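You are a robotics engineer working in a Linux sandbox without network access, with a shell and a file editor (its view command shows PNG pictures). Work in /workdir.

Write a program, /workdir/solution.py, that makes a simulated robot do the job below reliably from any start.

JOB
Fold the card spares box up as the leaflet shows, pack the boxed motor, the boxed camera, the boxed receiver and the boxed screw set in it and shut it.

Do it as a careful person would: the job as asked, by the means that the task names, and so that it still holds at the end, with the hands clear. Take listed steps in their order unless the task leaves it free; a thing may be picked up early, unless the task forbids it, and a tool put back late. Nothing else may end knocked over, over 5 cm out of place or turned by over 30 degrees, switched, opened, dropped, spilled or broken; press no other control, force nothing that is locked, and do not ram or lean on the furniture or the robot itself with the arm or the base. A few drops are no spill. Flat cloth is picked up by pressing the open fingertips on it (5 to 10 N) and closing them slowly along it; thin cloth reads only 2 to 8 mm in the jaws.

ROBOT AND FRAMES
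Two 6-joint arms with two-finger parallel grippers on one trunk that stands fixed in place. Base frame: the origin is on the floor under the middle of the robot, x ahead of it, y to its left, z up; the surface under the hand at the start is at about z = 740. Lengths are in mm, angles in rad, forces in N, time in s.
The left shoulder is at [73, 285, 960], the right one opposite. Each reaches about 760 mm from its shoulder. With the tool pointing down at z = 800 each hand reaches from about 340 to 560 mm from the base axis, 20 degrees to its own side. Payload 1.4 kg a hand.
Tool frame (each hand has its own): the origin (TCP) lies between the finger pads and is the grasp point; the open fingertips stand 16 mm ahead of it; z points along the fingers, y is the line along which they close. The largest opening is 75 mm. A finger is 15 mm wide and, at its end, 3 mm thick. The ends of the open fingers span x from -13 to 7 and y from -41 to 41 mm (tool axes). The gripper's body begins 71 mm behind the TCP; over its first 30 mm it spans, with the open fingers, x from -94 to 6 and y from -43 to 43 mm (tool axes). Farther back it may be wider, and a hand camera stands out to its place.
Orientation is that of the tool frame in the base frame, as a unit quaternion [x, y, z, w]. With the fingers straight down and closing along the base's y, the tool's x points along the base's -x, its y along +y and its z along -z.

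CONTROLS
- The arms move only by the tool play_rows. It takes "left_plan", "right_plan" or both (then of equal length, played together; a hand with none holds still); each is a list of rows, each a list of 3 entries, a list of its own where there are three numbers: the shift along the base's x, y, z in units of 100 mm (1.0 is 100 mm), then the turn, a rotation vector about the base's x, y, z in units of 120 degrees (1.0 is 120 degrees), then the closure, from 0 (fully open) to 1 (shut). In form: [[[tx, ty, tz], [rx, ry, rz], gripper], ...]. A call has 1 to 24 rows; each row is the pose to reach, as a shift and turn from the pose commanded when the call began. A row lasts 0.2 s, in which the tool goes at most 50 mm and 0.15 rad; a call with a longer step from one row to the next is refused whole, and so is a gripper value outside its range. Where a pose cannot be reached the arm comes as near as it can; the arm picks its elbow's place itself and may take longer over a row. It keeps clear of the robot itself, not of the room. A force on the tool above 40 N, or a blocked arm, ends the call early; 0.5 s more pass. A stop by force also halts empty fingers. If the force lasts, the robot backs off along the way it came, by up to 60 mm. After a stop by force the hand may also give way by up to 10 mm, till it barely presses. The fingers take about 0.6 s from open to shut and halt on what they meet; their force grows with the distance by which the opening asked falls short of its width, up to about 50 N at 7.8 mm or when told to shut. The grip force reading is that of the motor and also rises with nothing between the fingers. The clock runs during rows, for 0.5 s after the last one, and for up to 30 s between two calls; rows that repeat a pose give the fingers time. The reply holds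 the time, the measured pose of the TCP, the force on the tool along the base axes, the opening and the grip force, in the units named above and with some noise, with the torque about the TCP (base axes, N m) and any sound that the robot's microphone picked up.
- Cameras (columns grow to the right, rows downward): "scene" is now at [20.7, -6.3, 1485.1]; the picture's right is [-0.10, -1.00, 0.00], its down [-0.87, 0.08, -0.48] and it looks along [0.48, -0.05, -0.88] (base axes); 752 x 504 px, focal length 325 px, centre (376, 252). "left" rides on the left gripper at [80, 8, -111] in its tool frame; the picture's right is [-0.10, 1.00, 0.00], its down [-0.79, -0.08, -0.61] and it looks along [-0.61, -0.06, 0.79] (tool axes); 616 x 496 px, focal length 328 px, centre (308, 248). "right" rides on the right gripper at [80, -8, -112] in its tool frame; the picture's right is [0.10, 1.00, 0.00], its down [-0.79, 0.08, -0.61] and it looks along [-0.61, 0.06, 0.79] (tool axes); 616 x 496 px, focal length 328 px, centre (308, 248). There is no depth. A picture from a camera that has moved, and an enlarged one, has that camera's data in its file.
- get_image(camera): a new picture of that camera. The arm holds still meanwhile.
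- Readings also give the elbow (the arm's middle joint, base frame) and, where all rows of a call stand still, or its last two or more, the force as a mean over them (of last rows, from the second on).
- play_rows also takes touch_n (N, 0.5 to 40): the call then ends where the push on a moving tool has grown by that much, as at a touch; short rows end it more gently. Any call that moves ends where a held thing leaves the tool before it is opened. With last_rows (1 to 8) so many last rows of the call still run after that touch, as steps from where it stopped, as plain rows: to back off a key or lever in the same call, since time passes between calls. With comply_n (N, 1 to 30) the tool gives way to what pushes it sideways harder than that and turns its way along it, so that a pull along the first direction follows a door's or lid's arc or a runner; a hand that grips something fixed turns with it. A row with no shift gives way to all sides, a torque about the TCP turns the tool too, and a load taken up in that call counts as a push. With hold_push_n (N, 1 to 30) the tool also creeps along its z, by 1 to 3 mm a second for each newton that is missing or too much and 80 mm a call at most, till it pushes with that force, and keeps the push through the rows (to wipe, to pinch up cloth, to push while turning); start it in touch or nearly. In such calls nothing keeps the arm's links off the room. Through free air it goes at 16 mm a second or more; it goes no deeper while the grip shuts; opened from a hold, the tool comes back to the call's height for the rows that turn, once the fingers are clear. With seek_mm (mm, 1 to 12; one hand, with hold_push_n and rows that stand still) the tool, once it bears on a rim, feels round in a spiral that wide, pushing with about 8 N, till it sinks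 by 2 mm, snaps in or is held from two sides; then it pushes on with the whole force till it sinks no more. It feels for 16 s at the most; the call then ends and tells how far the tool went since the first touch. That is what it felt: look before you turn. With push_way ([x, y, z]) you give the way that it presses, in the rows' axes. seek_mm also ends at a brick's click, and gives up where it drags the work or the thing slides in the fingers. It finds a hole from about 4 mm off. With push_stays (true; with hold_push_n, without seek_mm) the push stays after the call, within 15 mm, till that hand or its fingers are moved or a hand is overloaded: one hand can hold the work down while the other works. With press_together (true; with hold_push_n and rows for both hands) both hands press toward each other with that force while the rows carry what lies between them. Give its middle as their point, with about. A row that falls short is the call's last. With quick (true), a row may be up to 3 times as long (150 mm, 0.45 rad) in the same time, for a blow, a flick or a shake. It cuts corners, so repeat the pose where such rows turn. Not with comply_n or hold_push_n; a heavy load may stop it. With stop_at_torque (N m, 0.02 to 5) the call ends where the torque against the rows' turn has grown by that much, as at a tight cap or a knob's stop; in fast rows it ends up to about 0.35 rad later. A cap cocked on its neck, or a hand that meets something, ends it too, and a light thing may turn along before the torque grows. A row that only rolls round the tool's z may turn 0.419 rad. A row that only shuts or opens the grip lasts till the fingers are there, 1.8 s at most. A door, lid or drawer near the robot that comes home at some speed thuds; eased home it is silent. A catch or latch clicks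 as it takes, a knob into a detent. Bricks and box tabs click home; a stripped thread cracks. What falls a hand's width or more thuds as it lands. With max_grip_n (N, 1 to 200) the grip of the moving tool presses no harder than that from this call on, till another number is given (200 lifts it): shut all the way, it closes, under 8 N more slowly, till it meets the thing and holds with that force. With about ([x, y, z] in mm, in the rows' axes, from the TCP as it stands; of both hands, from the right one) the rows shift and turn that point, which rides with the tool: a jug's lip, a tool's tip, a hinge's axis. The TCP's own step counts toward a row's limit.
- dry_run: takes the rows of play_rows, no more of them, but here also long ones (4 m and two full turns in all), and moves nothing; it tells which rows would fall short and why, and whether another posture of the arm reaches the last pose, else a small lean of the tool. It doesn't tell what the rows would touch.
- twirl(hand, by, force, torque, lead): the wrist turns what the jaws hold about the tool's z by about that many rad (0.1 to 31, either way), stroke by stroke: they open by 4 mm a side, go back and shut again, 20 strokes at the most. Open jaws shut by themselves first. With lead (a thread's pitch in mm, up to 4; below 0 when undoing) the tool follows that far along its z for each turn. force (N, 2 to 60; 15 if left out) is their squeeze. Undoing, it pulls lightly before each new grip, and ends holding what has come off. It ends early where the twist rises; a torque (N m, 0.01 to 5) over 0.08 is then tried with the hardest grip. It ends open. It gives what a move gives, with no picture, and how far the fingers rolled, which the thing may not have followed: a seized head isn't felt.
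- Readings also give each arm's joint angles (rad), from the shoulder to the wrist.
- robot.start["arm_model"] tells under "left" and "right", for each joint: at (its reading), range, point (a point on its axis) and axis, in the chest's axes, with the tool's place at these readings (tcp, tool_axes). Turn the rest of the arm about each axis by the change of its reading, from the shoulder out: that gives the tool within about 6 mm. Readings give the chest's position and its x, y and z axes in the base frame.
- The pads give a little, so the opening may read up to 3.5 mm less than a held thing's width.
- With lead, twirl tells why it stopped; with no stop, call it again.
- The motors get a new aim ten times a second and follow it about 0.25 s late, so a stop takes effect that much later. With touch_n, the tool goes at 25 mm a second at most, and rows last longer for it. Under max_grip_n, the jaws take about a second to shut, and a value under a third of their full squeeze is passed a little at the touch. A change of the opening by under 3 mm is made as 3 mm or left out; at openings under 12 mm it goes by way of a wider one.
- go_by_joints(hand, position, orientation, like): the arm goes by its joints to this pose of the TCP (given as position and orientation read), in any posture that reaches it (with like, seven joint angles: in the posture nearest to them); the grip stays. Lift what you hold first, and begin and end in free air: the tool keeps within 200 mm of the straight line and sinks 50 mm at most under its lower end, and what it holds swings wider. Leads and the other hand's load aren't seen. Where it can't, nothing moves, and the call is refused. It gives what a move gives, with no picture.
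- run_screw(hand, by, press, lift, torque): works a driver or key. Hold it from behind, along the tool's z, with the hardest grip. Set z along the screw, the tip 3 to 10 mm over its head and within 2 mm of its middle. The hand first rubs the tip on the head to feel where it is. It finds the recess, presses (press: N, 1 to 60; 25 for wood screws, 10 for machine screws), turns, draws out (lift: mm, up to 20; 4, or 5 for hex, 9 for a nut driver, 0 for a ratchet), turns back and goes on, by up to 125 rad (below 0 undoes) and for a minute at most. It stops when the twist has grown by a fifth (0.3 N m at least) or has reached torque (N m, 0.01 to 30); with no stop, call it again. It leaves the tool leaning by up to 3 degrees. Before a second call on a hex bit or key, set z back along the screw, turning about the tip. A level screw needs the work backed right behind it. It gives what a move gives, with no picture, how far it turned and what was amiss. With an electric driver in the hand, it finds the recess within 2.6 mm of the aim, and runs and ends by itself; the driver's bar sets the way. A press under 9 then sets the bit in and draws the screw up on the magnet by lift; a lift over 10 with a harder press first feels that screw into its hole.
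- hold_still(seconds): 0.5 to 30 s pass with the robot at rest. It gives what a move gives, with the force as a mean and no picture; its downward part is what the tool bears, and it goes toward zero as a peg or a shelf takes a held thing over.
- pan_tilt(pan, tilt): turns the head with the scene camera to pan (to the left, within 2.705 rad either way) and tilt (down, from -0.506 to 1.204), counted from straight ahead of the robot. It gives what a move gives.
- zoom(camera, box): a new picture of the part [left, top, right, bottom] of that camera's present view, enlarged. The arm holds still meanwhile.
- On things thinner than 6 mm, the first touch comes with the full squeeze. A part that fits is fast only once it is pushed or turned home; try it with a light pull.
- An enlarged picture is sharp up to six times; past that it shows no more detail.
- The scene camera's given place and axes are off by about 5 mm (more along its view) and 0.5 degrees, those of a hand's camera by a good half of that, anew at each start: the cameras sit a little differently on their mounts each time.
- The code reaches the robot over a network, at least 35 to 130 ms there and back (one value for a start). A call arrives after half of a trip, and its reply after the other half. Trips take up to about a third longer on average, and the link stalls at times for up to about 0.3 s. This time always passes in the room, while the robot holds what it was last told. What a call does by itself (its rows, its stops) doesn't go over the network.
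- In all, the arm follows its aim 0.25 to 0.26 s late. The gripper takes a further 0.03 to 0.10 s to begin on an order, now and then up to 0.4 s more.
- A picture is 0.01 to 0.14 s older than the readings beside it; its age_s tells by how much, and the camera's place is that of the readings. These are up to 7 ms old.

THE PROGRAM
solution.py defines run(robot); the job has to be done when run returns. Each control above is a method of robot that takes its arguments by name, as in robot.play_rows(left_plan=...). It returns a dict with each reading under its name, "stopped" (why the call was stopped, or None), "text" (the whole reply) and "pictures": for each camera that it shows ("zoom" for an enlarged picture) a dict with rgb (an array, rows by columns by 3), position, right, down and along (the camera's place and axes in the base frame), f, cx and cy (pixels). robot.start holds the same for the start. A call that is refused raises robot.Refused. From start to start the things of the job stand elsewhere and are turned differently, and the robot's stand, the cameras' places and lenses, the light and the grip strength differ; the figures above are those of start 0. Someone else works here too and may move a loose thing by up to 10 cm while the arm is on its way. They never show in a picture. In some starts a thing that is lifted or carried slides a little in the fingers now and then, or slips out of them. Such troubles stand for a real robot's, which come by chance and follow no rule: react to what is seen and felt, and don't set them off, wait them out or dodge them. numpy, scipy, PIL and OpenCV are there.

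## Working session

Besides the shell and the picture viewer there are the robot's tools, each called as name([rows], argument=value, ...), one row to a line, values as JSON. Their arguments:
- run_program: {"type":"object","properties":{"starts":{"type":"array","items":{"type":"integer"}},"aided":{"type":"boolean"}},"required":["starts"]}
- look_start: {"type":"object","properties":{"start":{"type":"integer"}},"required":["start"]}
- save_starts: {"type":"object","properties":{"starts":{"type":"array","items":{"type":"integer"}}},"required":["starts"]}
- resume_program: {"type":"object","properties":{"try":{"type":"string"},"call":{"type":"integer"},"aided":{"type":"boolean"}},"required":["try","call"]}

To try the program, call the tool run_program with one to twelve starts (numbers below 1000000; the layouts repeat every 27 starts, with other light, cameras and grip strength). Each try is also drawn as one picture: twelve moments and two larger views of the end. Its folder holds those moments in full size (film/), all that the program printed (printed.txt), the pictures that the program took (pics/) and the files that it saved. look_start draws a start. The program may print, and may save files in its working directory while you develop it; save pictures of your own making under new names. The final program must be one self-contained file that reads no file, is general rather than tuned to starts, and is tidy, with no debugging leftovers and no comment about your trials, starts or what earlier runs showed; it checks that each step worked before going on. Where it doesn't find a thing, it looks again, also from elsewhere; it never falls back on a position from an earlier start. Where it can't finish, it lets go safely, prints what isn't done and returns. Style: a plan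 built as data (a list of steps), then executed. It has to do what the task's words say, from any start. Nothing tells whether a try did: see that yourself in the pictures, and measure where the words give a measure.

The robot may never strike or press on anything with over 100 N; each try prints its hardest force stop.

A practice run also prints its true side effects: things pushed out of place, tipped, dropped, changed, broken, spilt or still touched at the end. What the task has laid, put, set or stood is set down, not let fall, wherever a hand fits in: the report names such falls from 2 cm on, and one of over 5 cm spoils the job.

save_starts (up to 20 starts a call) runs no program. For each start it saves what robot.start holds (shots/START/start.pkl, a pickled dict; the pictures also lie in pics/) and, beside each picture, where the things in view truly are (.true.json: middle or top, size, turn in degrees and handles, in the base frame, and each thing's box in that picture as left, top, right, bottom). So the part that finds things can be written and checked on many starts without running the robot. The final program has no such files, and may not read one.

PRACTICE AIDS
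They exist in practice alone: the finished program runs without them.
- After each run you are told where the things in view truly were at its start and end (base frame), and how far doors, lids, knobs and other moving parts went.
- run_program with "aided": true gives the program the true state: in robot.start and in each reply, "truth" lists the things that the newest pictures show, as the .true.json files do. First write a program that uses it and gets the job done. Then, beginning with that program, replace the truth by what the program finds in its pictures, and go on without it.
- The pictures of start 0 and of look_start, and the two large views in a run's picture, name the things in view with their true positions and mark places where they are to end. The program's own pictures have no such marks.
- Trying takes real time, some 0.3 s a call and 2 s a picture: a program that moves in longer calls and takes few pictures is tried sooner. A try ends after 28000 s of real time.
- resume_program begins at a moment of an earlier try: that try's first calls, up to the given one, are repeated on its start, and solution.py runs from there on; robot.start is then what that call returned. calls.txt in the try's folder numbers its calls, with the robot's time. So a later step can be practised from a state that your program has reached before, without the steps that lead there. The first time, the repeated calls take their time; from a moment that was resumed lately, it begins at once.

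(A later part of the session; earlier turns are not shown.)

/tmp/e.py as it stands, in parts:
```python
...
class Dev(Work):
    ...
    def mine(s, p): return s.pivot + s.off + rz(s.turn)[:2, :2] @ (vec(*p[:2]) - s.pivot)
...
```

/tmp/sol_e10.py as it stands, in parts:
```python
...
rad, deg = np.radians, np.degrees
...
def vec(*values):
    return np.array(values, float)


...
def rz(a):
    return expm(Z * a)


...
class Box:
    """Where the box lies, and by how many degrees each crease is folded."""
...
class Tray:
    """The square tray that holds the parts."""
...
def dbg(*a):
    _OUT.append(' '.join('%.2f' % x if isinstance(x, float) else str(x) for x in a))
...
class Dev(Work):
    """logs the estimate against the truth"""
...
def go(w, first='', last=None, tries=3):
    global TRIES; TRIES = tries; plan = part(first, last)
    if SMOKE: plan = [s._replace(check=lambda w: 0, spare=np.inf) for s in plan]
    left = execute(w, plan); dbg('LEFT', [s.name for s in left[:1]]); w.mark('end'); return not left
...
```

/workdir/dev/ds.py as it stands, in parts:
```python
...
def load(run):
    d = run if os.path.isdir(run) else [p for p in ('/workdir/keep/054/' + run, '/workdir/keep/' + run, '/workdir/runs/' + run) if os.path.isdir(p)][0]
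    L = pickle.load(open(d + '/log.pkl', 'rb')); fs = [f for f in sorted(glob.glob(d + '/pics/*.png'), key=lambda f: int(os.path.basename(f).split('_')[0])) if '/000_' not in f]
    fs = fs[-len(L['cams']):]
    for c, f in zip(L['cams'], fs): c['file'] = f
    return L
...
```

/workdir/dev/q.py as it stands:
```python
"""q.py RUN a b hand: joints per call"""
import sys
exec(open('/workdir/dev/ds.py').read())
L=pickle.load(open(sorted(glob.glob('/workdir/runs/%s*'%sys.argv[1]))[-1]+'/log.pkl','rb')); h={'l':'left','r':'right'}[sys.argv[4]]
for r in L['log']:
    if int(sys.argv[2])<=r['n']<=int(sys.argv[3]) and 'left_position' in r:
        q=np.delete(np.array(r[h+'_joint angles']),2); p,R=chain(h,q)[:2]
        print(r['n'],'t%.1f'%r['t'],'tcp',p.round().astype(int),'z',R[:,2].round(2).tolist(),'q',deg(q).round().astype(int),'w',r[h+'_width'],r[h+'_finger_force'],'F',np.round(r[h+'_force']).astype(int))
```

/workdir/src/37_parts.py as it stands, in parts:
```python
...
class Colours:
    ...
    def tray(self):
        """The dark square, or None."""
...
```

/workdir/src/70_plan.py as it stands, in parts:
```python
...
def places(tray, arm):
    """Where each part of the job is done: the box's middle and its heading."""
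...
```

View /workdir/pics/m.png

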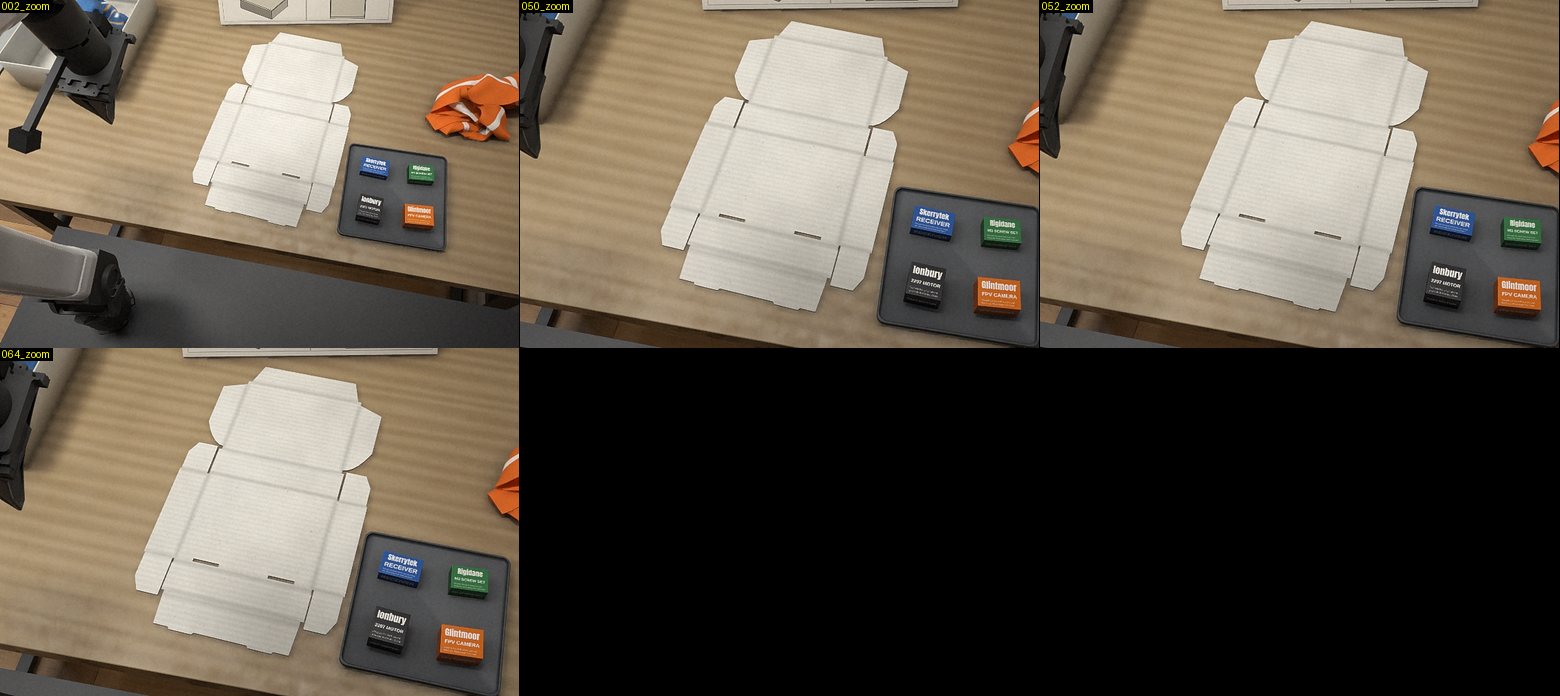

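```bash
cd /workdir && cat dev/e3.py dev/e6.py; cat dev/x.py; cat dev/p.py; sed -n 1,45p runs/073_start111/calls.txt | cut -c1-60 | paste -sd' '; grep -n "class Tray" -A45 src/*.py | cut -d- -f3- | cut -c1-170
```

```text
SEE = ['shut', 'leant', 'low', 'lay the lid']
def experiment(rig, st):
    go(Dev(rig, st))
def experiment(rig, st):
    import os
    w = Dev(rig, st); go(w, 'find', 'find'); w.box = Box(*w.place(os.environ.get('P', 'packing')), {**w.box.folds, **LOCKED, 'back wall': 43, 'tuck': 56, 'left wing': 88, 'right wing': 88, 'left back ear': 90, 'right back ear': 90})
    go(w, os.environ['A'], os.environ['B'])
SMOKE = False; SEE = False
def truth_pose(T, n):
    b = T['card spares box']; hd = rad(b['yaw'] + 90)
    for k in ('front wall', 'back wall'):
        if k in T and T[k]['n'] == n:
            a = T[k]['axis']; h = np.arctan2(a[1], a[0]) + np.pi / 2; h += np.pi * np.round((hd - h) / np.pi); hd = (hd + 2 * h) / 3; break
    return vec(*b['centre'][:2]), hd
def tname(k): return k.replace('lid wing', 'wing').replace('lid flap', 'tuck').replace('lid tuck', 'tuck')
ABBR = {k: {'inner wall': 'in', 'wall top': 'top', 'front wall': 'F', 'back wall': 'B', 'left side': 'L', 'right side': 'R', 'lid': 'lid', 'tuck': 'tk'}.get(k) or ''.join(w[0] for w in k.split()) for k in FLAPS}
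class Dev(Work):
    """logs the estimate against the truth"""
    def __init__(s, rig, st):
        s.rig = rig; s.box = s.seen = s.tray = s.grasp = s.off = None; s.slip, s.parts, s.finished = np.zeros(3), {}, set()
        s.turn = 0.; s.pivot = vec(364, 94); s.step = ''
        if st:
            s.box = s.seen = Box(st['middle'], st['angle'], {k: st['folds'][k] for k in FLAPS}, st.get('pitch', 0.))
            for k in ('grasp', 'turn', 'pivot', 'off', 'slip', 'finished'):
                if k in st: setattr(s, k, st[k])
            if 'finished' not in st and s.box.folds['wall top'] > 65: s.finished.add('click')
            s.parts = {k: Part(*v) for k, v in st.get('parts', {}).items()}
            s.tray = Tray(st['tray'], st['tray_heading'])
    def mine(s, p): return s.pivot + s.off + rz(s.turn)[:2, :2] @ (vec(*p[:2]) - s.pivot)
    def mark(s, tag):
        s.step = tag
        if s.box and s.tray: mark(s.rig, tag, middle=s.box.middle, angle=s.box.heading, folds=s.box.folds, pitch=s.box.pitch, off=s.off, grasp=s.grasp, turn=s.turn, pivot=s.pivot, tray=s.tray.middle, tray_heading=s.tray.heading, slip=s.slip, finished=s.finished, parts={k: tuple(v) for k, v in s.parts.items()})
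    def loc(s, h):
        p, R = s.rig.arm[h].pose(); b = s.box; z = b.R.T @ R[:, 2]
        return '%s %s l%.0f,%.0f o%.1f F%s' % (h[0].upper(), np.round(b.R.T @ (p - b.at(0, 0, 0))).astype(int), deg(np.arctan2(-z[0], -z[2])), deg(np.arctan2(-z[1], -z[2])), s.rig.arm[h].width, np.round(b.R.T @ s.rig.arm[h].force).astype(int))
    def note(s, tag): SPY.expected = s.box; SPY.tag = tag; SPY.step = s.step
    def see(s, tag=''):
        if SMOKE: return
        hands = ' '.join(s.loc(h) for h in HANDS if s.rig.arm[h].pose()[0][2] < 960)
        if SEE is True or SEE and any(k in s.step for k in SEE):
            s.note(tag); s.rig.overview([box_corners(s.box)[0] + d for d in (vec(30, 30, 0), vec(-30, -30, 0))]); SPY.show('  ' + tag); _OUT[-1] += ' | ' + hands
        else: dbg('    .', SPY.n, tag, hands)
    def still_there(s, name):
        if SMOKE: return True
        s.note('peek ' + name); ok = Work.still_there(s, name)
        if not ok: dbg('   MOVED?', name, 'true shift', s.mine(SPY.T[name]['centre']) - s.parts[name].middle if s.off is not None else '')
        return ok
    def look(s, held=False, others=None):
        if SMOKE: s.seen = s.box; return
        if s.off is None and 'card spares box' in SPY.T:
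            s.pivot, hd = truth_pose(SPY.T, SPY.T['card spares box']['n']); s.off = s.box.middle - s.pivot; s.turn = s.box.heading - hd; t = SPY.T['order tray']
            dbg('blank', s.box.middle, float(deg(s.box.heading)), 'off', s.off, float(deg(s.turn)), 'tray', s.tray.middle, s.tray.middle - s.mine(t['centre']))
        s.note('held' if held else 'look'); n0 = len(SPY.cams); s.match = 0.
        try: Work.look(s, held, others)
        finally:
            T = SPY.T; b = s.box; true = None; line = ''
            if s.off is not None:
                t = T['card spares box']; m, hd = truth_pose(T, SPY.n); hd += s.turn
                fresh = {tname(k): t['now'] for k, t in T.items() if 'now' in t and t['n'] == SPY.n}
                pitch = deg(np.arcsin(np.clip((t['centre'][2] - 741.3) / 78, -1, 1))); pitch = max(pitch, 0) if t['tilt'] > 1 and held else 0
                true = Box(s.mine(m) + 78 * (1 - np.cos(rad(pitch))) * vec(np.cos(hd), np.sin(hd)), hd, {**b.folds, **fresh}, pitch)
                SPY.cams[n0]['truth'] = (true.middle, true.heading, true.folds, true.pitch, set(fresh))
                e = b.numbers() - true.numbers(); line = 'err %.0f,%.0f,%.1f ' % tuple(e[:3]) + ('p%.0f/%.0f ' % (b.pitch, true.pitch)) * held
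            dbg(SPY.n, 'HELD' if held else 'LOOK', '%d,%d,%d' % tuple(b.numbers()[:3]), 'm%.2f' % s.match + '*' * (len(SPY.cams) - n0 - 1), line +
                ' '.join('%s=%.0f' % (ABBR[k], (true or b).folds[k]) + ('(%.0f!)' % b.folds[k] if true and abs(true.folds[k] - b.folds[k]) > (12 if k in FRONT[1:] else 5) else '') for k in FLAPS))
    def sight(s, names, view=None):
        if SMOKE:
            for k in names:
                t = SMOKE.T[k]; l, w, h = PARTS[k].size
                if k not in s.finished: s.parts[k] = Part(vec(*t['centre'][:2]), rad(t['yaw'] + 90), (w, l, h))
            return True
        s.note('sight'); ok = Work.sight(s, names, view); k = names[0]; line = ''
        if ok:
            p = s.parts[k]; line = 'uv %s hd %.0f size %s' % ((p.middle - s.box.middle) @ s.box.R[:2, :2], deg(p.heading - s.box.heading), p.size)
            if s.off is not None and k in SPY.T: t = SPY.T[k]; line += ' err %s %.0f z %d tilt %d' % (p.middle - s.mine(t['centre']), (deg(p.heading - s.turn) - t['yaw'] + 45) % 90 - 45, t['centre'][2], t['tilt'])
        dbg('   sight', k, ok, '%.2f' % s.score * (len(names) == 1), line)
        return ok
def part(first='', last=None):
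    names = [s.name for s in PLAN]; a = [i for i, n in enumerate(names) if first in n][0]; b = [i for i, n in enumerate(names) if last in n][0] if last else 99
    return PLAN[a:b + 1]
def go(w, first='', last=None, tries=3):
    global TRIES; TRIES = tries; plan = part(first, last)
    if SMOKE: plan = [s._replace(check=lambda w: 0, spare=np.inf) for s in plan]
    left = execute(w, plan); dbg('LEFT', [s.name for s in left[:1]]); w.mark('end'); return not left
1 2.8 s play_rows 2 2.9 s zoom 3 3.3 s zoom 4 3.4 s zoom 5 6.5 s play_rows 6 6.6 s get_image 7 10.1 s play_rows 8 10.2 s get_image 9 14.1 s play_rows 10 14.2 s get_image 11 17.8 s play_rows 12 17.9 s get_image 13 21.5 s play_rows 14 21.6 s get_image 15 25.0 s play_rows 16 25.1 s get_image 17 28.4 s play_rows 18 28.5 s get_image 19 32.8 s play_rows 20 32.9 s get_image 21 36.0 s play_rows 22 36.1 s zoom 23 40.9 s play_rows 24 41.0 s get_image 25 44.9 s play_rows 26 44.9 s get_image 27 48.8 s play_rows 28 48.9 s get_image 29 53.4 s play_rows 30 53.5 s get_image 31 56.9 s play_rows 32 57.0 s get_image 33 61.0 s play_rows 34 61.1 s get_image 35 64.3 s play_rows 36 64.4 s get_image 37 68.6 s play_rows 38 68.7 s get_image 39 73.0 s play_rows 40 73.1 s zoom 41 76.1 s play_rows 42 76.2 s zoom 43 78.0 s play_rows 44 81.2 s play_rows 45 83.2 s play_rows
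src/25_box.py:95:class Tray:
    """The square tray that holds the parts."""

    HALF, FLOOR, RIM = 100.0, 4.0, 10.0

    def __init__(self, middle, heading):
        self.middle, self.heading = np.array(middle, float), heading

    def at(self, u, v, w):
        return vec(*self.middle, TABLE) + rz(self.heading) @ vec(u, v, w)

    def gap(self, point):
        """How far a point is from the tray, seen from above."""
        return norm(np.maximum(np.abs(rz(-self.heading) @ (point - self.at(0, 0, 0)))[:2] - self.HALF, 0))

    def left_rim(self):
        return max(self.at(u, v, 0)[1] for u in (-self.HALF, self.HALF) for v in (-self.HALF, self.HALF))
```

```bash
cd /workdir && cat > dev/e11.py <<'E'
SEE = ['lay the blank']
def experiment(rig, st):
    w = Dev(rig, st); go(w, 'find', 'lay the blank'); t = SPY.T['order tray']; dbg('tray now', w.mine(t['centre']), t['yaw'], 'mine', w.tray.middle, deg(w.tray.heading))
E
sed -n '/^def survey/,/^def /p' src/40_calib.py; grep -n "def tray" -A32 src/37_parts.py; cat dev/oo; LAY="3" dev/go dev/e11.py 2>&1 | tail -3
```

```text
def survey(work):
    """Find the blank and the tray, turning the head if need be, and set both hands against the blank."""
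    rig = work.rig
    park(rig)
    for pan in (None, 0.2, -0.2):
        if pan:
            rig.turn_head(pan)
        blank = find_blank(rig)
        work.tray = blank and Colours(work.view(TRAY_AREA, 0)).tray()
        if work.tray:
            break
    else:
        raise Failed("the flat blank and the tray are not both to be seen")
    work.box = work.seen = blank
    for hand in HANDS:
        calibrate(rig, hand, blank)
        work.look()
        if norm(work.box.middle - blank.middle) > 6 or abs(work.box.heading - blank.heading) > rad(2):
            raise Failed("the blank did not stay where it was")
    work.finished.add("survey")
80:    def tray(self):
81-        """The dark square, or None."""
82-        scale, half, best = 2, 80, (0.0, None)
83-        dark = np.maximum.reduce(list(self.share.values()))
84-        seen = np.pad(cv2.resize((dark - 0.5) * self.view.free, None, fx=1 / scale, fy=1 / scale, interpolation=cv2.INTER_AREA), half)
85-        offsets = scale * (np.stack(np.mgrid[:2 * half + 1, :2 * half + 1], -1) - half)
86-        for heading in rad(np.arange(-44, 45, 1.5)):
87-            out = np.abs(offsets @ rz(heading)[:2, :2]).max(2) - 1.01 * Tray.HALF
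88-            template = -np.sign(out) * (np.abs(out) < 14) / np.sum(np.abs(out) < 14)
89-            _, score, _, (col, row) = cv2.minMaxLoc(cv2.matchTemplate(seen, template.astype(np.float32), cv2.TM_CCORR))
90-            if 2 * score > best[0]:
91-                best = 2 * score, Tray(self.view.point(scale * (vec(row, col) + 0.25), TABLE + 6), heading)
92-        return best[1] if best[0] > 0.45 else None
93-
94-    def likeness(self, colour, part, shifts):
95-        """How well a part, shifted so, lies on edges and covers print on its colour."""
96-        corners = part.corners()
97-        spots = self.view.spots(corners)
98-        facing = ((self.view.eye - corners) @ rz(part.heading) * np.sign(BLOCK - (0, 0, 0.5))) > 0
99-        shown = BLOCK_EDGES[(facing[BLOCK_EDGES[:, 0]] & facing[BLOCK_EDGES[:, 1]]).any(1)]
100-        ways = spots[shown[:, 1]] - spots[shown[:, 0]]
101-        lengths = np.linalg.norm(ways, axis=1) + 1e-6
102-        along = spots[shown[:, 0], None] + np.linspace(0.1, 0.9, 9)[:, None] * ways[:, None]
103-        slopes = self.pick(self.slopes, along + shifts[:, None, None])
104-        across = np.linalg.norm(np.einsum("senic,ei->senc", slopes, ways[:, ::-1] * (1, -1) / lengths[:, None]), axis=3)
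105-        edges = np.mean(across / (across + 0.06), 2) @ lengths / lengths.sum()
106-        grid = (np.array(list(np.ndindex(7, 7))) + 0.5) / 7
107-        top = spots[1] + grid @ (spots[[5, 3]] - spots[1]) + shifts[:, None]
108-        share = self.pick(self.share[colour], top)
109-        lettered = np.mean(share * self.pick(self.lettering, top), 1)
110-        hull = cv2.convexHull(spots.astype(np.float32))[:, 0]
111-        rim = np.r_[hull, (hull + np.roll(hull, 1, 0)) / 2] - spots.mean(0)
112-        beyond = spots.mean(0) + rim * (1 + 9 / np.linalg.norm(rim, axis=1, keepdims=True)) + shifts[:, None]
#!/bin/bash
# oo RUN [from-pattern] : compact out.txt
cd /workdir; d=runs/$1; [ -d $d ] || d=$(ls -d runs/$1* | tail -1)
sed -n "/${2:-.}/,\$p" $d/out.txt | grep -v "^    [.] ${ALL:+XX}" | sed 's/^MARK/M/; s/| box/|/; s/ call [0-9]*$//; s/approached as far as the arm can: //' | python3 -c "
import sys,re
last={}
for l in sys.stdin:
    l=l.rstrip()
    def f(m):
        k,v=m.group(1),float(m.group(2)); o=last.get(k)
        if o is not None and abs(o-v)<2.5: return ''
        last[k]=v; return m.group(0)
    print(re.sub(r' +',' ',re.sub(r'\b([A-Za-z]+)=(-?[\d.]+)(?![\d(]) ?',f,l))[:${3:-200}])"


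smoke done 11 calls 90 rows
```

run_program(starts=[111], aided=true)

```text
start 111: the program ran to its end; ended at 99 s after 53 calls; force stops 0; side effects: none; picture: runs/074_start111/film.png
truly, at the start (base frame, mm): card spares box middle [448.0, 150.0, 741.0], turned -94.0 degrees; boxed motor middle [325.0, -58.0, 759.0], turned -93.0 degrees; card spares box inside top [450.0, 150.0, 743.0], turned -94.0 degrees; boxed camera middle [326.0, -148.0, 758.0], turned -86.0 degrees; boxed receiver middle [417.0, -59.0, 754.0], turned -93.0 degrees; boxed screw set middle [418.0, -149.0, 755.0], turned -85.0 degrees; order tray middle [372.0, -104.0, 745.0], turned -89.0 degrees; card spares box right front ear middle [339.0, 38.0, 741.0], turned to -0.0 degrees (shut 90.0, open 0.0); card spares box inner wall middle [298.0, 160.0, 741.0], turned to 0.0 degrees (shut 90.0, open 0.0); card spares box right side middle [440.0, 32.0, 741.0], turned to 0.0 degrees (shut 90.0, open 0.0); card spares box wall top middle [323.0, 159.0, 741.0], turned to -0.0 degrees (shut 90.0, open 0.0); card spares box front wall middle [349.0, 157.0, 741.0], turned to -0.0 degrees (shut 90.0, open 0.0); card spares box right back ear middle [539.0, 25.0, 741.0], turned to 0.0 degrees (shut 90.0, open 0.0); card spares box left front ear middle [355.0, 276.0, 741.0], turned to -0.0 degrees (shut 90.0, open 0.0); card spares box left side middle [456.0, 269.0, 741.0], turned to 0.0 degrees (shut 90.0, open 0.0); landing pad middle [607.0, -263.0, 764.0], its own corners [[616.0, -269.0, 741.0], [533.0, -175.0, 750.0], [596.0, -212.0, 830.0], [711.0, -377.0, 741.0]], 19% lying open
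truly, at the end (base frame, mm): card spares box middle [403.0, 161.0, 742.0], turned -97.0 degrees; boxed motor middle [325.0, -58.0, 759.0], turned -93.0 degrees; card spares box inside top [405.0, 161.0, 743.0], turned -97.0 degrees; boxed camera middle [326.0, -148.0, 758.0], turned -86.0 degrees; boxed receiver middle [417.0, -59.0, 754.0], turned -93.0 degrees; boxed screw set middle [418.0, -149.0, 755.0], turned -85.0 degrees; card spares box left front ear middle [317.0, 291.0, 742.0], turned to 0.1 degrees (shut 90.0, open 0.0); card spares box left side middle [418.0, 279.0, 742.0], turned to -0.0 degrees (shut 90.0, open 0.0); card spares box inner wall middle [254.0, 179.0, 742.0], turned to 0.0 degrees (shut 90.0, open 0.0); card spares box wall top middle [279.0, 176.0, 742.0], turned to 0.0 degrees (shut 90.0, open 0.0); card spares box front wall middle [305.0, 173.0, 742.0], turned to 0.0 degrees (shut 90.0, open 0.0); card spares box left back ear middle [516.0, 267.0, 742.0], turned to 0.0 degrees (shut 90.0, open 0.0); order tray middle [371.0, -104.0, 745.0], turned -89.0 degrees; card spares box right front ear middle [288.0, 55.0, 742.0], turned to 0.0 degrees (shut 90.0, open 0.0); card spares box back wall middle [502.0, 149.0, 742.0], turned to -0.0 degrees (shut 90.0, open 0.0); landing pad middle [607.0, -263.0, 764.0], its own corners [[616.0, -269.0, 741.0], [533.0, -175.0, 750.0], [596.0, -212.0, 830.0], [711.0, -377.0, 741.0]], 19% lying open
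truly, parts that move: card spares box right front ear turns from 90 (shut) to 0 (open) degrees: -0 at the start, -0 to -0 on the way, 0 at the end; card spares box inner wall turns from 90 (shut) to 0 (open) degrees: 0 at the start, 0 to 0 on the way, 0 at the end; card spares box right side turns from 90 (shut) to 0 (open) degrees: 0 at the start, 0 to 0 on the way, -0 at the end; card spares box wall top turns from 90 (shut) to 0 (open) degrees: -0 at the start, -0 to -0 on the way, 0 at the end; card spares box front wall turns from 90 (shut) to 0 (open) degrees: -0 at the start, -0 to -0 on the way, 0 at the end; card spares box right back ear turns from 90 (shut) to 0 (open) degrees: 0 at the start, 0 to 0 on the way, 0 at the end; card spares box left front ear turns from 90 (shut) to 0 (open) degrees: -0 at the start, -0 to 0.1 on the way, 0.1 at the end; card spares box left side turns from 90 (shut) to 0 (open) degrees: 0 at the start, 0 to 0 on the way, -0 at the end
```

```bash
cd /workdir && ALL=1 dev/oo 074; python3 dev/q.py 074 42 53 r 2>&1 | cut -c1-220 | head -40; diff <(cut -d' ' -f1-4 runs/074_start111/calls.txt | head -53) <(cut -d' ' -f1-4 runs/073_start111/calls.txt | head -53) | head -30
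```

```text
left misfit [0.6 0.7 0.7 0.9 0.2 1. 0.6 0.6]
blank [453. 151.] -5.00 off [5. 1.] -1.00 tray [ 373.6 -104.5] [ 1. -2.9]
22 LOOK 452,150,-5 m0.75 err -1,-0,-0.0 F=-0 top=-0 in=0 B=-0 lid=0 tk=-0 L=0 lfe=-0 lbe=0 lw=1 R=1 rfe=-0 rbe=1 rw=-1
right misfit [1.1 0.9 0.6 0.9 1. 0.7 0.7 0.8]
40 LOOK 452,150,-4 m0.74 err -1,-0,0.0 
42 LOOK 452,150,-4 m0.74 err -1,-0,0.0 
M lay the blank straight 0
47 edges | 452,160,742 -95 0 | L [-47 155 0] l0,-6 o0.0 F[1 7 9] R [ -38 -131 3] l-6,1 o0.0 F[-2 -5 1]
span 285.85
49 there | 403,161,742 -97 0 | L [-90 155 1] l-2,-5 o0.0 F[4 3 0] R [ -92 -134 3] l-7,5 o0.0 F[5 0 0]
52 LOOK 407,162,-8 m0.72 err -1,-1,-0.2 
LEFT []
M end
tray now [ 371.6 -101.6] -89.00 mine [ 373.6 -104.5] -0.50
43 t80.5 tcp [ 302 -349 1004] z [0.22, 0.0, -0.98] q [-11  -7 105  70  88 -14] w 0.0 44.1 F [-1  0 -2]
44 t83.8 tcp [398  -1 875] z [0.08, -0.08, -0.99] q [40 52 52 75 96 42] w 0.0 44.3 F [-4 -4 -2]
45 t85.8 tcp [398   1 771] z [0.08, -0.07, -0.99] q [40 58 66 55 96 43] w 0.0 44.1 F [0 0 2]
46 t88.4 tcp [401  24 758] z [0.1, -0.03, -0.99] q [41 61 63 53 95 44] w 0.0 43.8 F [-2 -5  1]
48 t91.4 tcp [346  27 759] z [0.12, -0.08, -0.99] q [47 53 78 48 98 53] w 0.0 44.3 F [ 5 -1  0]
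50 t93.9 tcp [336  14 798] z [0.08, -0.11, -0.99] q [47 48 78 55 98 53] w 0.0 43.8 F [ 0  0 -1]
51 t97.7 tcp [ 303 -347 1000] z [0.21, 0.01, -0.98] q [-11  -7 105  70  87 -13] w 0.0 43.8 F [ 0  1 -2]
1c1
< 1 2.9 s play_rows
---
> 1 2.8 s play_rows
3,53c3,53
< 3 3.6 s zoom
< 4 3.8 s zoom
< 5 7.0 s play_rows
< 6 7.1 s get_image
< 7 10.9 s play_rows
< 8 11.0 s get_image
< 9 14.8 s play_rows
< 10 14.9 s get_image
< 11 18.8 s play_rows
< 12 18.9 s get_image
< 13 22.3 s play_rows
< 14 22.4 s get_image
< 15 25.9 s play_rows
< 16 26.0 s get_image
< 17 29.4 s play_rows
< 18 29.4 s get_image
< 19 33.7 s play_rows
< 20 33.8 s get_image
< 21 36.9 s play_rows
< 22 37.0 s zoom
< 23 41.8 s play_rows
< 24 41.9 s get_image
< 25 45.7 s play_rows
< 26 45.8 s get_image
< 27 49.5 s play_rows
```

```bash
cd /workdir; cat > /tmp/g.py <<'E'
import json,glob,numpy as np,sys
sys.path.insert(0,'/workdir/keep'); import solution_073 as S
for k in range(27):
    T={}
    for f in glob.glob('/workdir/shots/%d/pics/*.true.json'%k)+glob.glob('/workdir/shots/%d/*.true.json'%k):
        d=json.load(open(f)); d=d if isinstance(d,list) else d.get('things',d)
        for t in d: T[t['name']]=t
    if k==0: print(T['order tray'])
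    if 'order tray' not in T or 'card spares box' not in T: print(k,'?'); continue
    b,t=T['card spares box'],T['order tray']
    box=S.Box(b['centre'][:2],S.rad(b['yaw']+90),{}) if 0 else None
    R=S.rz(S.rad(b['yaw']+90)); c=S.vec(*b['centre'][:2],740)
    tray=S.Tray(t['centre'][:2],S.rad(t['yaw']+90))
    g=[(u,tray.gap(c+R@S.vec(u,-142,0)),(c+R@S.vec(u,-142,0))[0]) for u in range(-60,61,15)]
    u,gap,x=max(g,key=lambda e:min(e[1],32)-0.1*abs(e[2]-400))
    print(k,b['centre'][:2],b['yaw']+90,'tray',t['centre'][:2],t['yaw']+90,'along',u,'gap %.0f x %.0f'%(gap,x),'|',' '.join('%.0f'%e[1] for e in g),'| flat',S.places(tray,type('A',(),{'error':np.zeros(12)}))['flat'][0].round())
E
python3 /tmp/g.py
```

```text
# NOTES (dev only)
Leaflet: 1 flat, 2 sides up, 3 four ears in, 4 front wall up, 5 roll inner wall over (tabs in slots), 6 back wall+lid up, 7 wings+tuck in, 8 lid shut (wings inside sides, tuck inside front wall).
Box frame: u front->back (angle = yaw+90deg), v left, origin base middle. table z=740, card ~2.6-3 thick, hinge z~741.4
 hinges: sides v=+-96.5 (to 142, u +-73.5); front u=-76.5; walltop u=-121.7; inner u=-128.6 (to -172.5, tabs to -175.3 at v 37..70; half w 94.3->91.3)
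 ears hinge u=+-73.2, v 100.2..140.5; front to u=-132.6 (chamfer -112.5/130.5), back to 126 (chamfer 107/131)
 back u=76.5 (half w 97.3); lid hinge u=122.7; tuck hinge u=265.3 (half 87.3 -> 76 at 303); wings hinge v=91.5, to 129.8 (u 169..245)
 slots u -73..-68.3, v 35..72
Layouts: box x 328..478, y 50..204, yaw -64..-121; tray 200x200x10 (floor z 744) ~280 to the right of box. motor 44x44x30 black, camera 52x38x28 orange, receiver 54x34x20 blue, screws 48x34x22 green. orange cloth behind tray, leaflet behind the blank, white bi
truth lists only 16 things. run_program output is long (~2k tokens/start). dev/util.py: load/proj/rect helpers.
Kinematics exact (dev/lib.py fk/ik): base (60,+-300), shoulder +20 at z960, upper 264, forearm (245,60), wrist 74, tool z166.3 x44.
Dev: dev/mk.sh exp.py concatenates dev/lib.py + experiment into solution.py
Gripper: wedge fingers, straight edge on camera side (+x), flare to -x and outward y; camera = 22mm cube on a stalk. dev/m.py RUN|last cols width [names] -> pics/m.png montage. pics/ numbering != call numbers (match by order).
get_image replies hold no readings. 3 starts x (110 calls, 53 pics) = 3 min.
CALIB (dev/a1.py PnP on blank outline OUT in dev/util.py (good to 0.2mm; wing curve needs +1.5), dev/a2.py): true arm = wrist joint offsets (up to 7 deg) + base offset (up to 35mm, ~1deg) + wrist gravity flex 0.55deg/Nm + cam mount(2mm,.2deg); residual 0.7mm r
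Joint dead band (lag by direction): j0 .4deg, j1 1.7, j2 .9, wrist .9 -> feedforward in joint space. force reading is NOT useful to recover cmd.
Real code in parts: src/10_math.py 20_arm.py 30_vision.py ... ; dev/b.sh EXP builds solution.py = src/* + dev/dbg.py + EXP
src 10..40 work: find_blank + calibrate (8 views/hand, 37 calls), feedforward tracking 1-2mm; settle() overshoots (not needed so far).
Experiments: def experiment(rig, st); dbg() -> out.txt (dev/o prints); mark(rig,tag,**extra) saves state; dev/b.sh EXP RUN TAG embeds state for resume_program. SPY.show() prints truth angles after a picture. 006_start1 call 37 = 'cal'.
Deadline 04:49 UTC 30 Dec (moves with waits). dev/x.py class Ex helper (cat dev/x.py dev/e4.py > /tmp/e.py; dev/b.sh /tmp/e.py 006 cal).
PHYSICS: flap lifted by friction with UPRIGHT finger (tilt 0 or -10), pressed 10mm beyond edge (~4N); tilt>=8deg outward rides over. Tip on card reads w=3.6, on table 0.7. Hold-down cmd w=-12 gives 8N. Wrist is soft (~0.5N/mm). White tub at left: left forearm 
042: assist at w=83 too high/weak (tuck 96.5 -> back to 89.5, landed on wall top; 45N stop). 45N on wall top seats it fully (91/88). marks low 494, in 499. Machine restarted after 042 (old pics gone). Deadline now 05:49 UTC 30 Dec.
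043: passive shoehorn (R tip inside wall, lean 24) gets tuck(90) in (sticks a while), lid 92, NO click, springs open => no latch; hold must come from tuck spring (set ~55, max ~108) (+friction). Wing rear edges on ears hold B. Don't pre-bend lid crease (B must
PLAN C: tuck prefold only 108; close: L hook to total 148, R fingertip on tuck face r24, L moves to rear edge (r17) presses 12N, R pushes tuck to 103 + down (position feedback), R presses home, hold 20 s.
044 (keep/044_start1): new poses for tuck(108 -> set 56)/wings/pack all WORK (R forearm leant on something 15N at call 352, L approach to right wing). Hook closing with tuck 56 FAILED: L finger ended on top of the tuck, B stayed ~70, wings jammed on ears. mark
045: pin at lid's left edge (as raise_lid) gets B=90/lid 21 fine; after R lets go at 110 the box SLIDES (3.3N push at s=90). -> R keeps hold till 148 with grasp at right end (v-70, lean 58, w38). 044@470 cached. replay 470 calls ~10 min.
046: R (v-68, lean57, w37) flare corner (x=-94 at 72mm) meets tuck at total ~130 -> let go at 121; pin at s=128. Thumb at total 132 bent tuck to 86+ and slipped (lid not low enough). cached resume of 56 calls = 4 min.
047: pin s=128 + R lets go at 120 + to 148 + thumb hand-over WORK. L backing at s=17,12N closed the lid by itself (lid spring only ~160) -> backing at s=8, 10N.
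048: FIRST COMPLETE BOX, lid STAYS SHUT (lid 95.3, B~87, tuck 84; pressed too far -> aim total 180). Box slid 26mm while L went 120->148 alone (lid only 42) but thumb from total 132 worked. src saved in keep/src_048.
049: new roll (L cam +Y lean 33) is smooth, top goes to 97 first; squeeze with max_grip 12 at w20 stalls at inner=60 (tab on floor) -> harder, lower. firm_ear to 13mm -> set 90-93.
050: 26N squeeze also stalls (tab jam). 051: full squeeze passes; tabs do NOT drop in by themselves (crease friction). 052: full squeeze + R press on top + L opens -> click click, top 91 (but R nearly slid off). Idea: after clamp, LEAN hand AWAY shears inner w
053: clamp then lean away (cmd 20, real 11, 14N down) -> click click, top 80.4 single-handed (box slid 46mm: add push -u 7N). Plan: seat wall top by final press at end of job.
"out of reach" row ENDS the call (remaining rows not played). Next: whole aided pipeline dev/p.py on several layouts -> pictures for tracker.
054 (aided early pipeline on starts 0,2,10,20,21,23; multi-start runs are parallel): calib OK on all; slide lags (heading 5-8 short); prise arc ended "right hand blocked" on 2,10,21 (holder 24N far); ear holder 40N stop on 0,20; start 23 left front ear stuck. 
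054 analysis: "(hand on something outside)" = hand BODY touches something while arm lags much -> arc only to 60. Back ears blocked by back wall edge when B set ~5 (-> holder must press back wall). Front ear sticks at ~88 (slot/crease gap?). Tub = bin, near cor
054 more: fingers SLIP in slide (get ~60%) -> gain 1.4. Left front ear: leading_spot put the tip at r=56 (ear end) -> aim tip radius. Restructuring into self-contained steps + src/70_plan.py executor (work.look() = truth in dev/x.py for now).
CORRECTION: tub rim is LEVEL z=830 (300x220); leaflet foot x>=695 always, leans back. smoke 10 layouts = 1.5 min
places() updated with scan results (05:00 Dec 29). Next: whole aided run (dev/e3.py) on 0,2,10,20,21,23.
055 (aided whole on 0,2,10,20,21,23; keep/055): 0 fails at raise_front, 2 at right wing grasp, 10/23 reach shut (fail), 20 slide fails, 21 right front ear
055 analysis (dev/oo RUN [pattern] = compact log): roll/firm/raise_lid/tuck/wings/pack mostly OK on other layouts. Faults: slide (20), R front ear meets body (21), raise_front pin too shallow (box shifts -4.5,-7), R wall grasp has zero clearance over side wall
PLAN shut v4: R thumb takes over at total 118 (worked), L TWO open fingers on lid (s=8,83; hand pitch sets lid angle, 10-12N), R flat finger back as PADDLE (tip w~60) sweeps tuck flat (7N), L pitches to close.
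{'name': 'order tray', 'centre': [392.0, -228.0, 745.0], 'size': [200.0, 200.0, 10.0], 'yaw': -80.0, 'tilt': 0, 'foot_top_z': [740.0, 750.0], 'box': [0, 132, 205, 316]}
0 [415.0, 50.0] 23.0 tray [392.0, -228.0] 10.0 along 0 gap 32 x 470 | 18 21 25 28 32 39 50 63 76 | flat [395.  56.]
1 [364.0, 94.0] 7.0 tray [337.0, -191.0] -2.0 along 15 gap 48 x 396 | 36 38 41 43 46 48 50 53 55 | flat [387.  80.]
2 [474.0, 155.0] 25.0 tray [443.0, -159.0] 4.0 along -60 gap 57 x 480 | 57 62 68 73 79 86 95 105 116 | flat [395. 116.]
3 [448.0, 151.0] -4.0 tray [372.0, -103.0] 1.0 along 60 gap 28 x 498 | 16 15 14 12 11 10 9 15 28 | flat [395. 167.]
4 [415.0, 190.0] -8.0 tray [371.0, -114.0] 0.0 along 0 gap 63 x 395 | 72 70 68 65 63 61 59 57 55 | flat [395. 154.]
5 [397.0, 174.0] 10.0 tray [326.0, -94.0] 1.0 along 15 gap 31 x 436 | 17 19 22 24 26 31 42 54 67 | flat [376. 176.]
6 [437.0, 150.0] 20.0 tray [400.0, -132.0] -8.0 along -60 gap 31 x 429 | 31 38 45 52 59 66 73 80 89 | flat [395. 149.]
7 [456.0, 159.0] -31.0 tray [399.0, -124.0] 2.0 along 15 gap 54 x 396 | 94 86 78 70 62 54 45 37 29 | flat [395. 147.]
8 [455.0, 180.0] -11.0 tray [393.0, -92.0] -2.0 along -30 gap 38 x 398 | 43 41 38 36 34 31 29 27 24 | flat [395. 179.]
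9 [368.0, 89.0] 2.0 tray [265.0, -185.0] -6.0 along 30 gap 52 x 403 | 34 36 38 41 43 46 52 62 74 | flat [360.  93.]
10 [328.0, 172.0] -30.0 tray [276.0, -98.0] -8.0 along 30 gap 32 x 283 | 65 60 54 49 43 37 32 26 20 | flat [360. 183.]
11 [358.0, 63.0] 9.0 tray [290.0, -207.0] 1.0 along 30 gap 39 x 410 | 20 22 24 26 28 31 39 51 63 | flat [360.  63.]
12 [375.0, 120.0] -22.0 tray [315.0, -164.0] 13.0 along 15 gap 38 x 336 | 81 73 64 56 47 38 30 21 12 | flat [365. 124.]
13 [395.0, 168.0] 11.0 tray [348.0, -101.0] 3.0 along 30 gap 32 x 452 | 17 19 21 23 26 28 32 41 53 | flat [395. 172.]
14 [431.0, 114.0] 5.0 tray [364.0, -141.0] 1.0 along 60 gap 44 x 503 | 8 9 10 11 12 13 18 30 44 | flat [395. 129.]
15 [432.0, 197.0] -13.0 tray [384.0, -130.0] 5.0 along 0 gap 87 x 400 | 105 100 96 91 87 82 77 73 68 | flat [395. 146.]
16 [453.0, 171.0] 17.0 tray [407.0, -116.0] -2.0 along -60 gap 35 x 437 | 35 40 44 49 54 59 65 73 83 | flat [395. 155.]
17 [386.0, 141.0] -22.0 tray [331.0, -174.0] 6.0 along 60 gap 54 x 388 | 110 103 96 89 82 75 68 61 54 | flat [381. 104.]
18 [478.0, 155.0] 7.0 tray [442.0, -136.0] -2.0 along -60 gap 42 x 436 | 42 45 47 49 52 54 57 59 62 | flat [395. 135.]
19 [456.0, 191.0] 18.0 tray [393.0, -104.0] -7.0 along -60 gap 46 x 443 | 46 53 59 65 72 78 86 95 105 | flat [395. 175.]
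20 [363.0, 84.0] 26.0 tray [265.0, -198.0] 6.0 along -30 gap 54 x 398 | 25 40 54 69 84 99 114 129 144 | flat [360.  80.]
21 [414.0, 203.0] -9.0 tray [324.0, -89.0] -7.0 along 15 gap 58 x 407 | 61 60 60 59 59 58 58 57 57 | flat [374. 190.]
22 [454.0, 147.0] -24.0 tray [378.0, -129.0] 17.0 along 0 gap 35 x 396 | 74 64 54 44 35 25 15 5 5 | flat [395. 164.]
23 [451.0, 51.0] -4.0 tray [376.0, -211.0] -13.0 along 0 gap 32 x 441 | 23 25 27 30 32 34 37 39 41 | flat [395.  77.]
24 [415.0, 155.0] 12.0 tray [348.0, -158.0] 3.0 along -45 gap 62 x 401 | 59 62 64 66 69 74 81 91 102 | flat [395. 115.]
25 [390.0, 115.0] -15.0 tray [348.0, -148.0] 1.0 along -30 gap 34 x 324 | 42 38 34 30 26 22 17 13 9 | flat [395. 122.]
26 [423.0, 204.0] -6.0 tray [386.0, -124.0] -6.0 along -15 gap 88 x 393 | 88 88 88 88 88 88 88 88 88 | flat [395. 154.]
```

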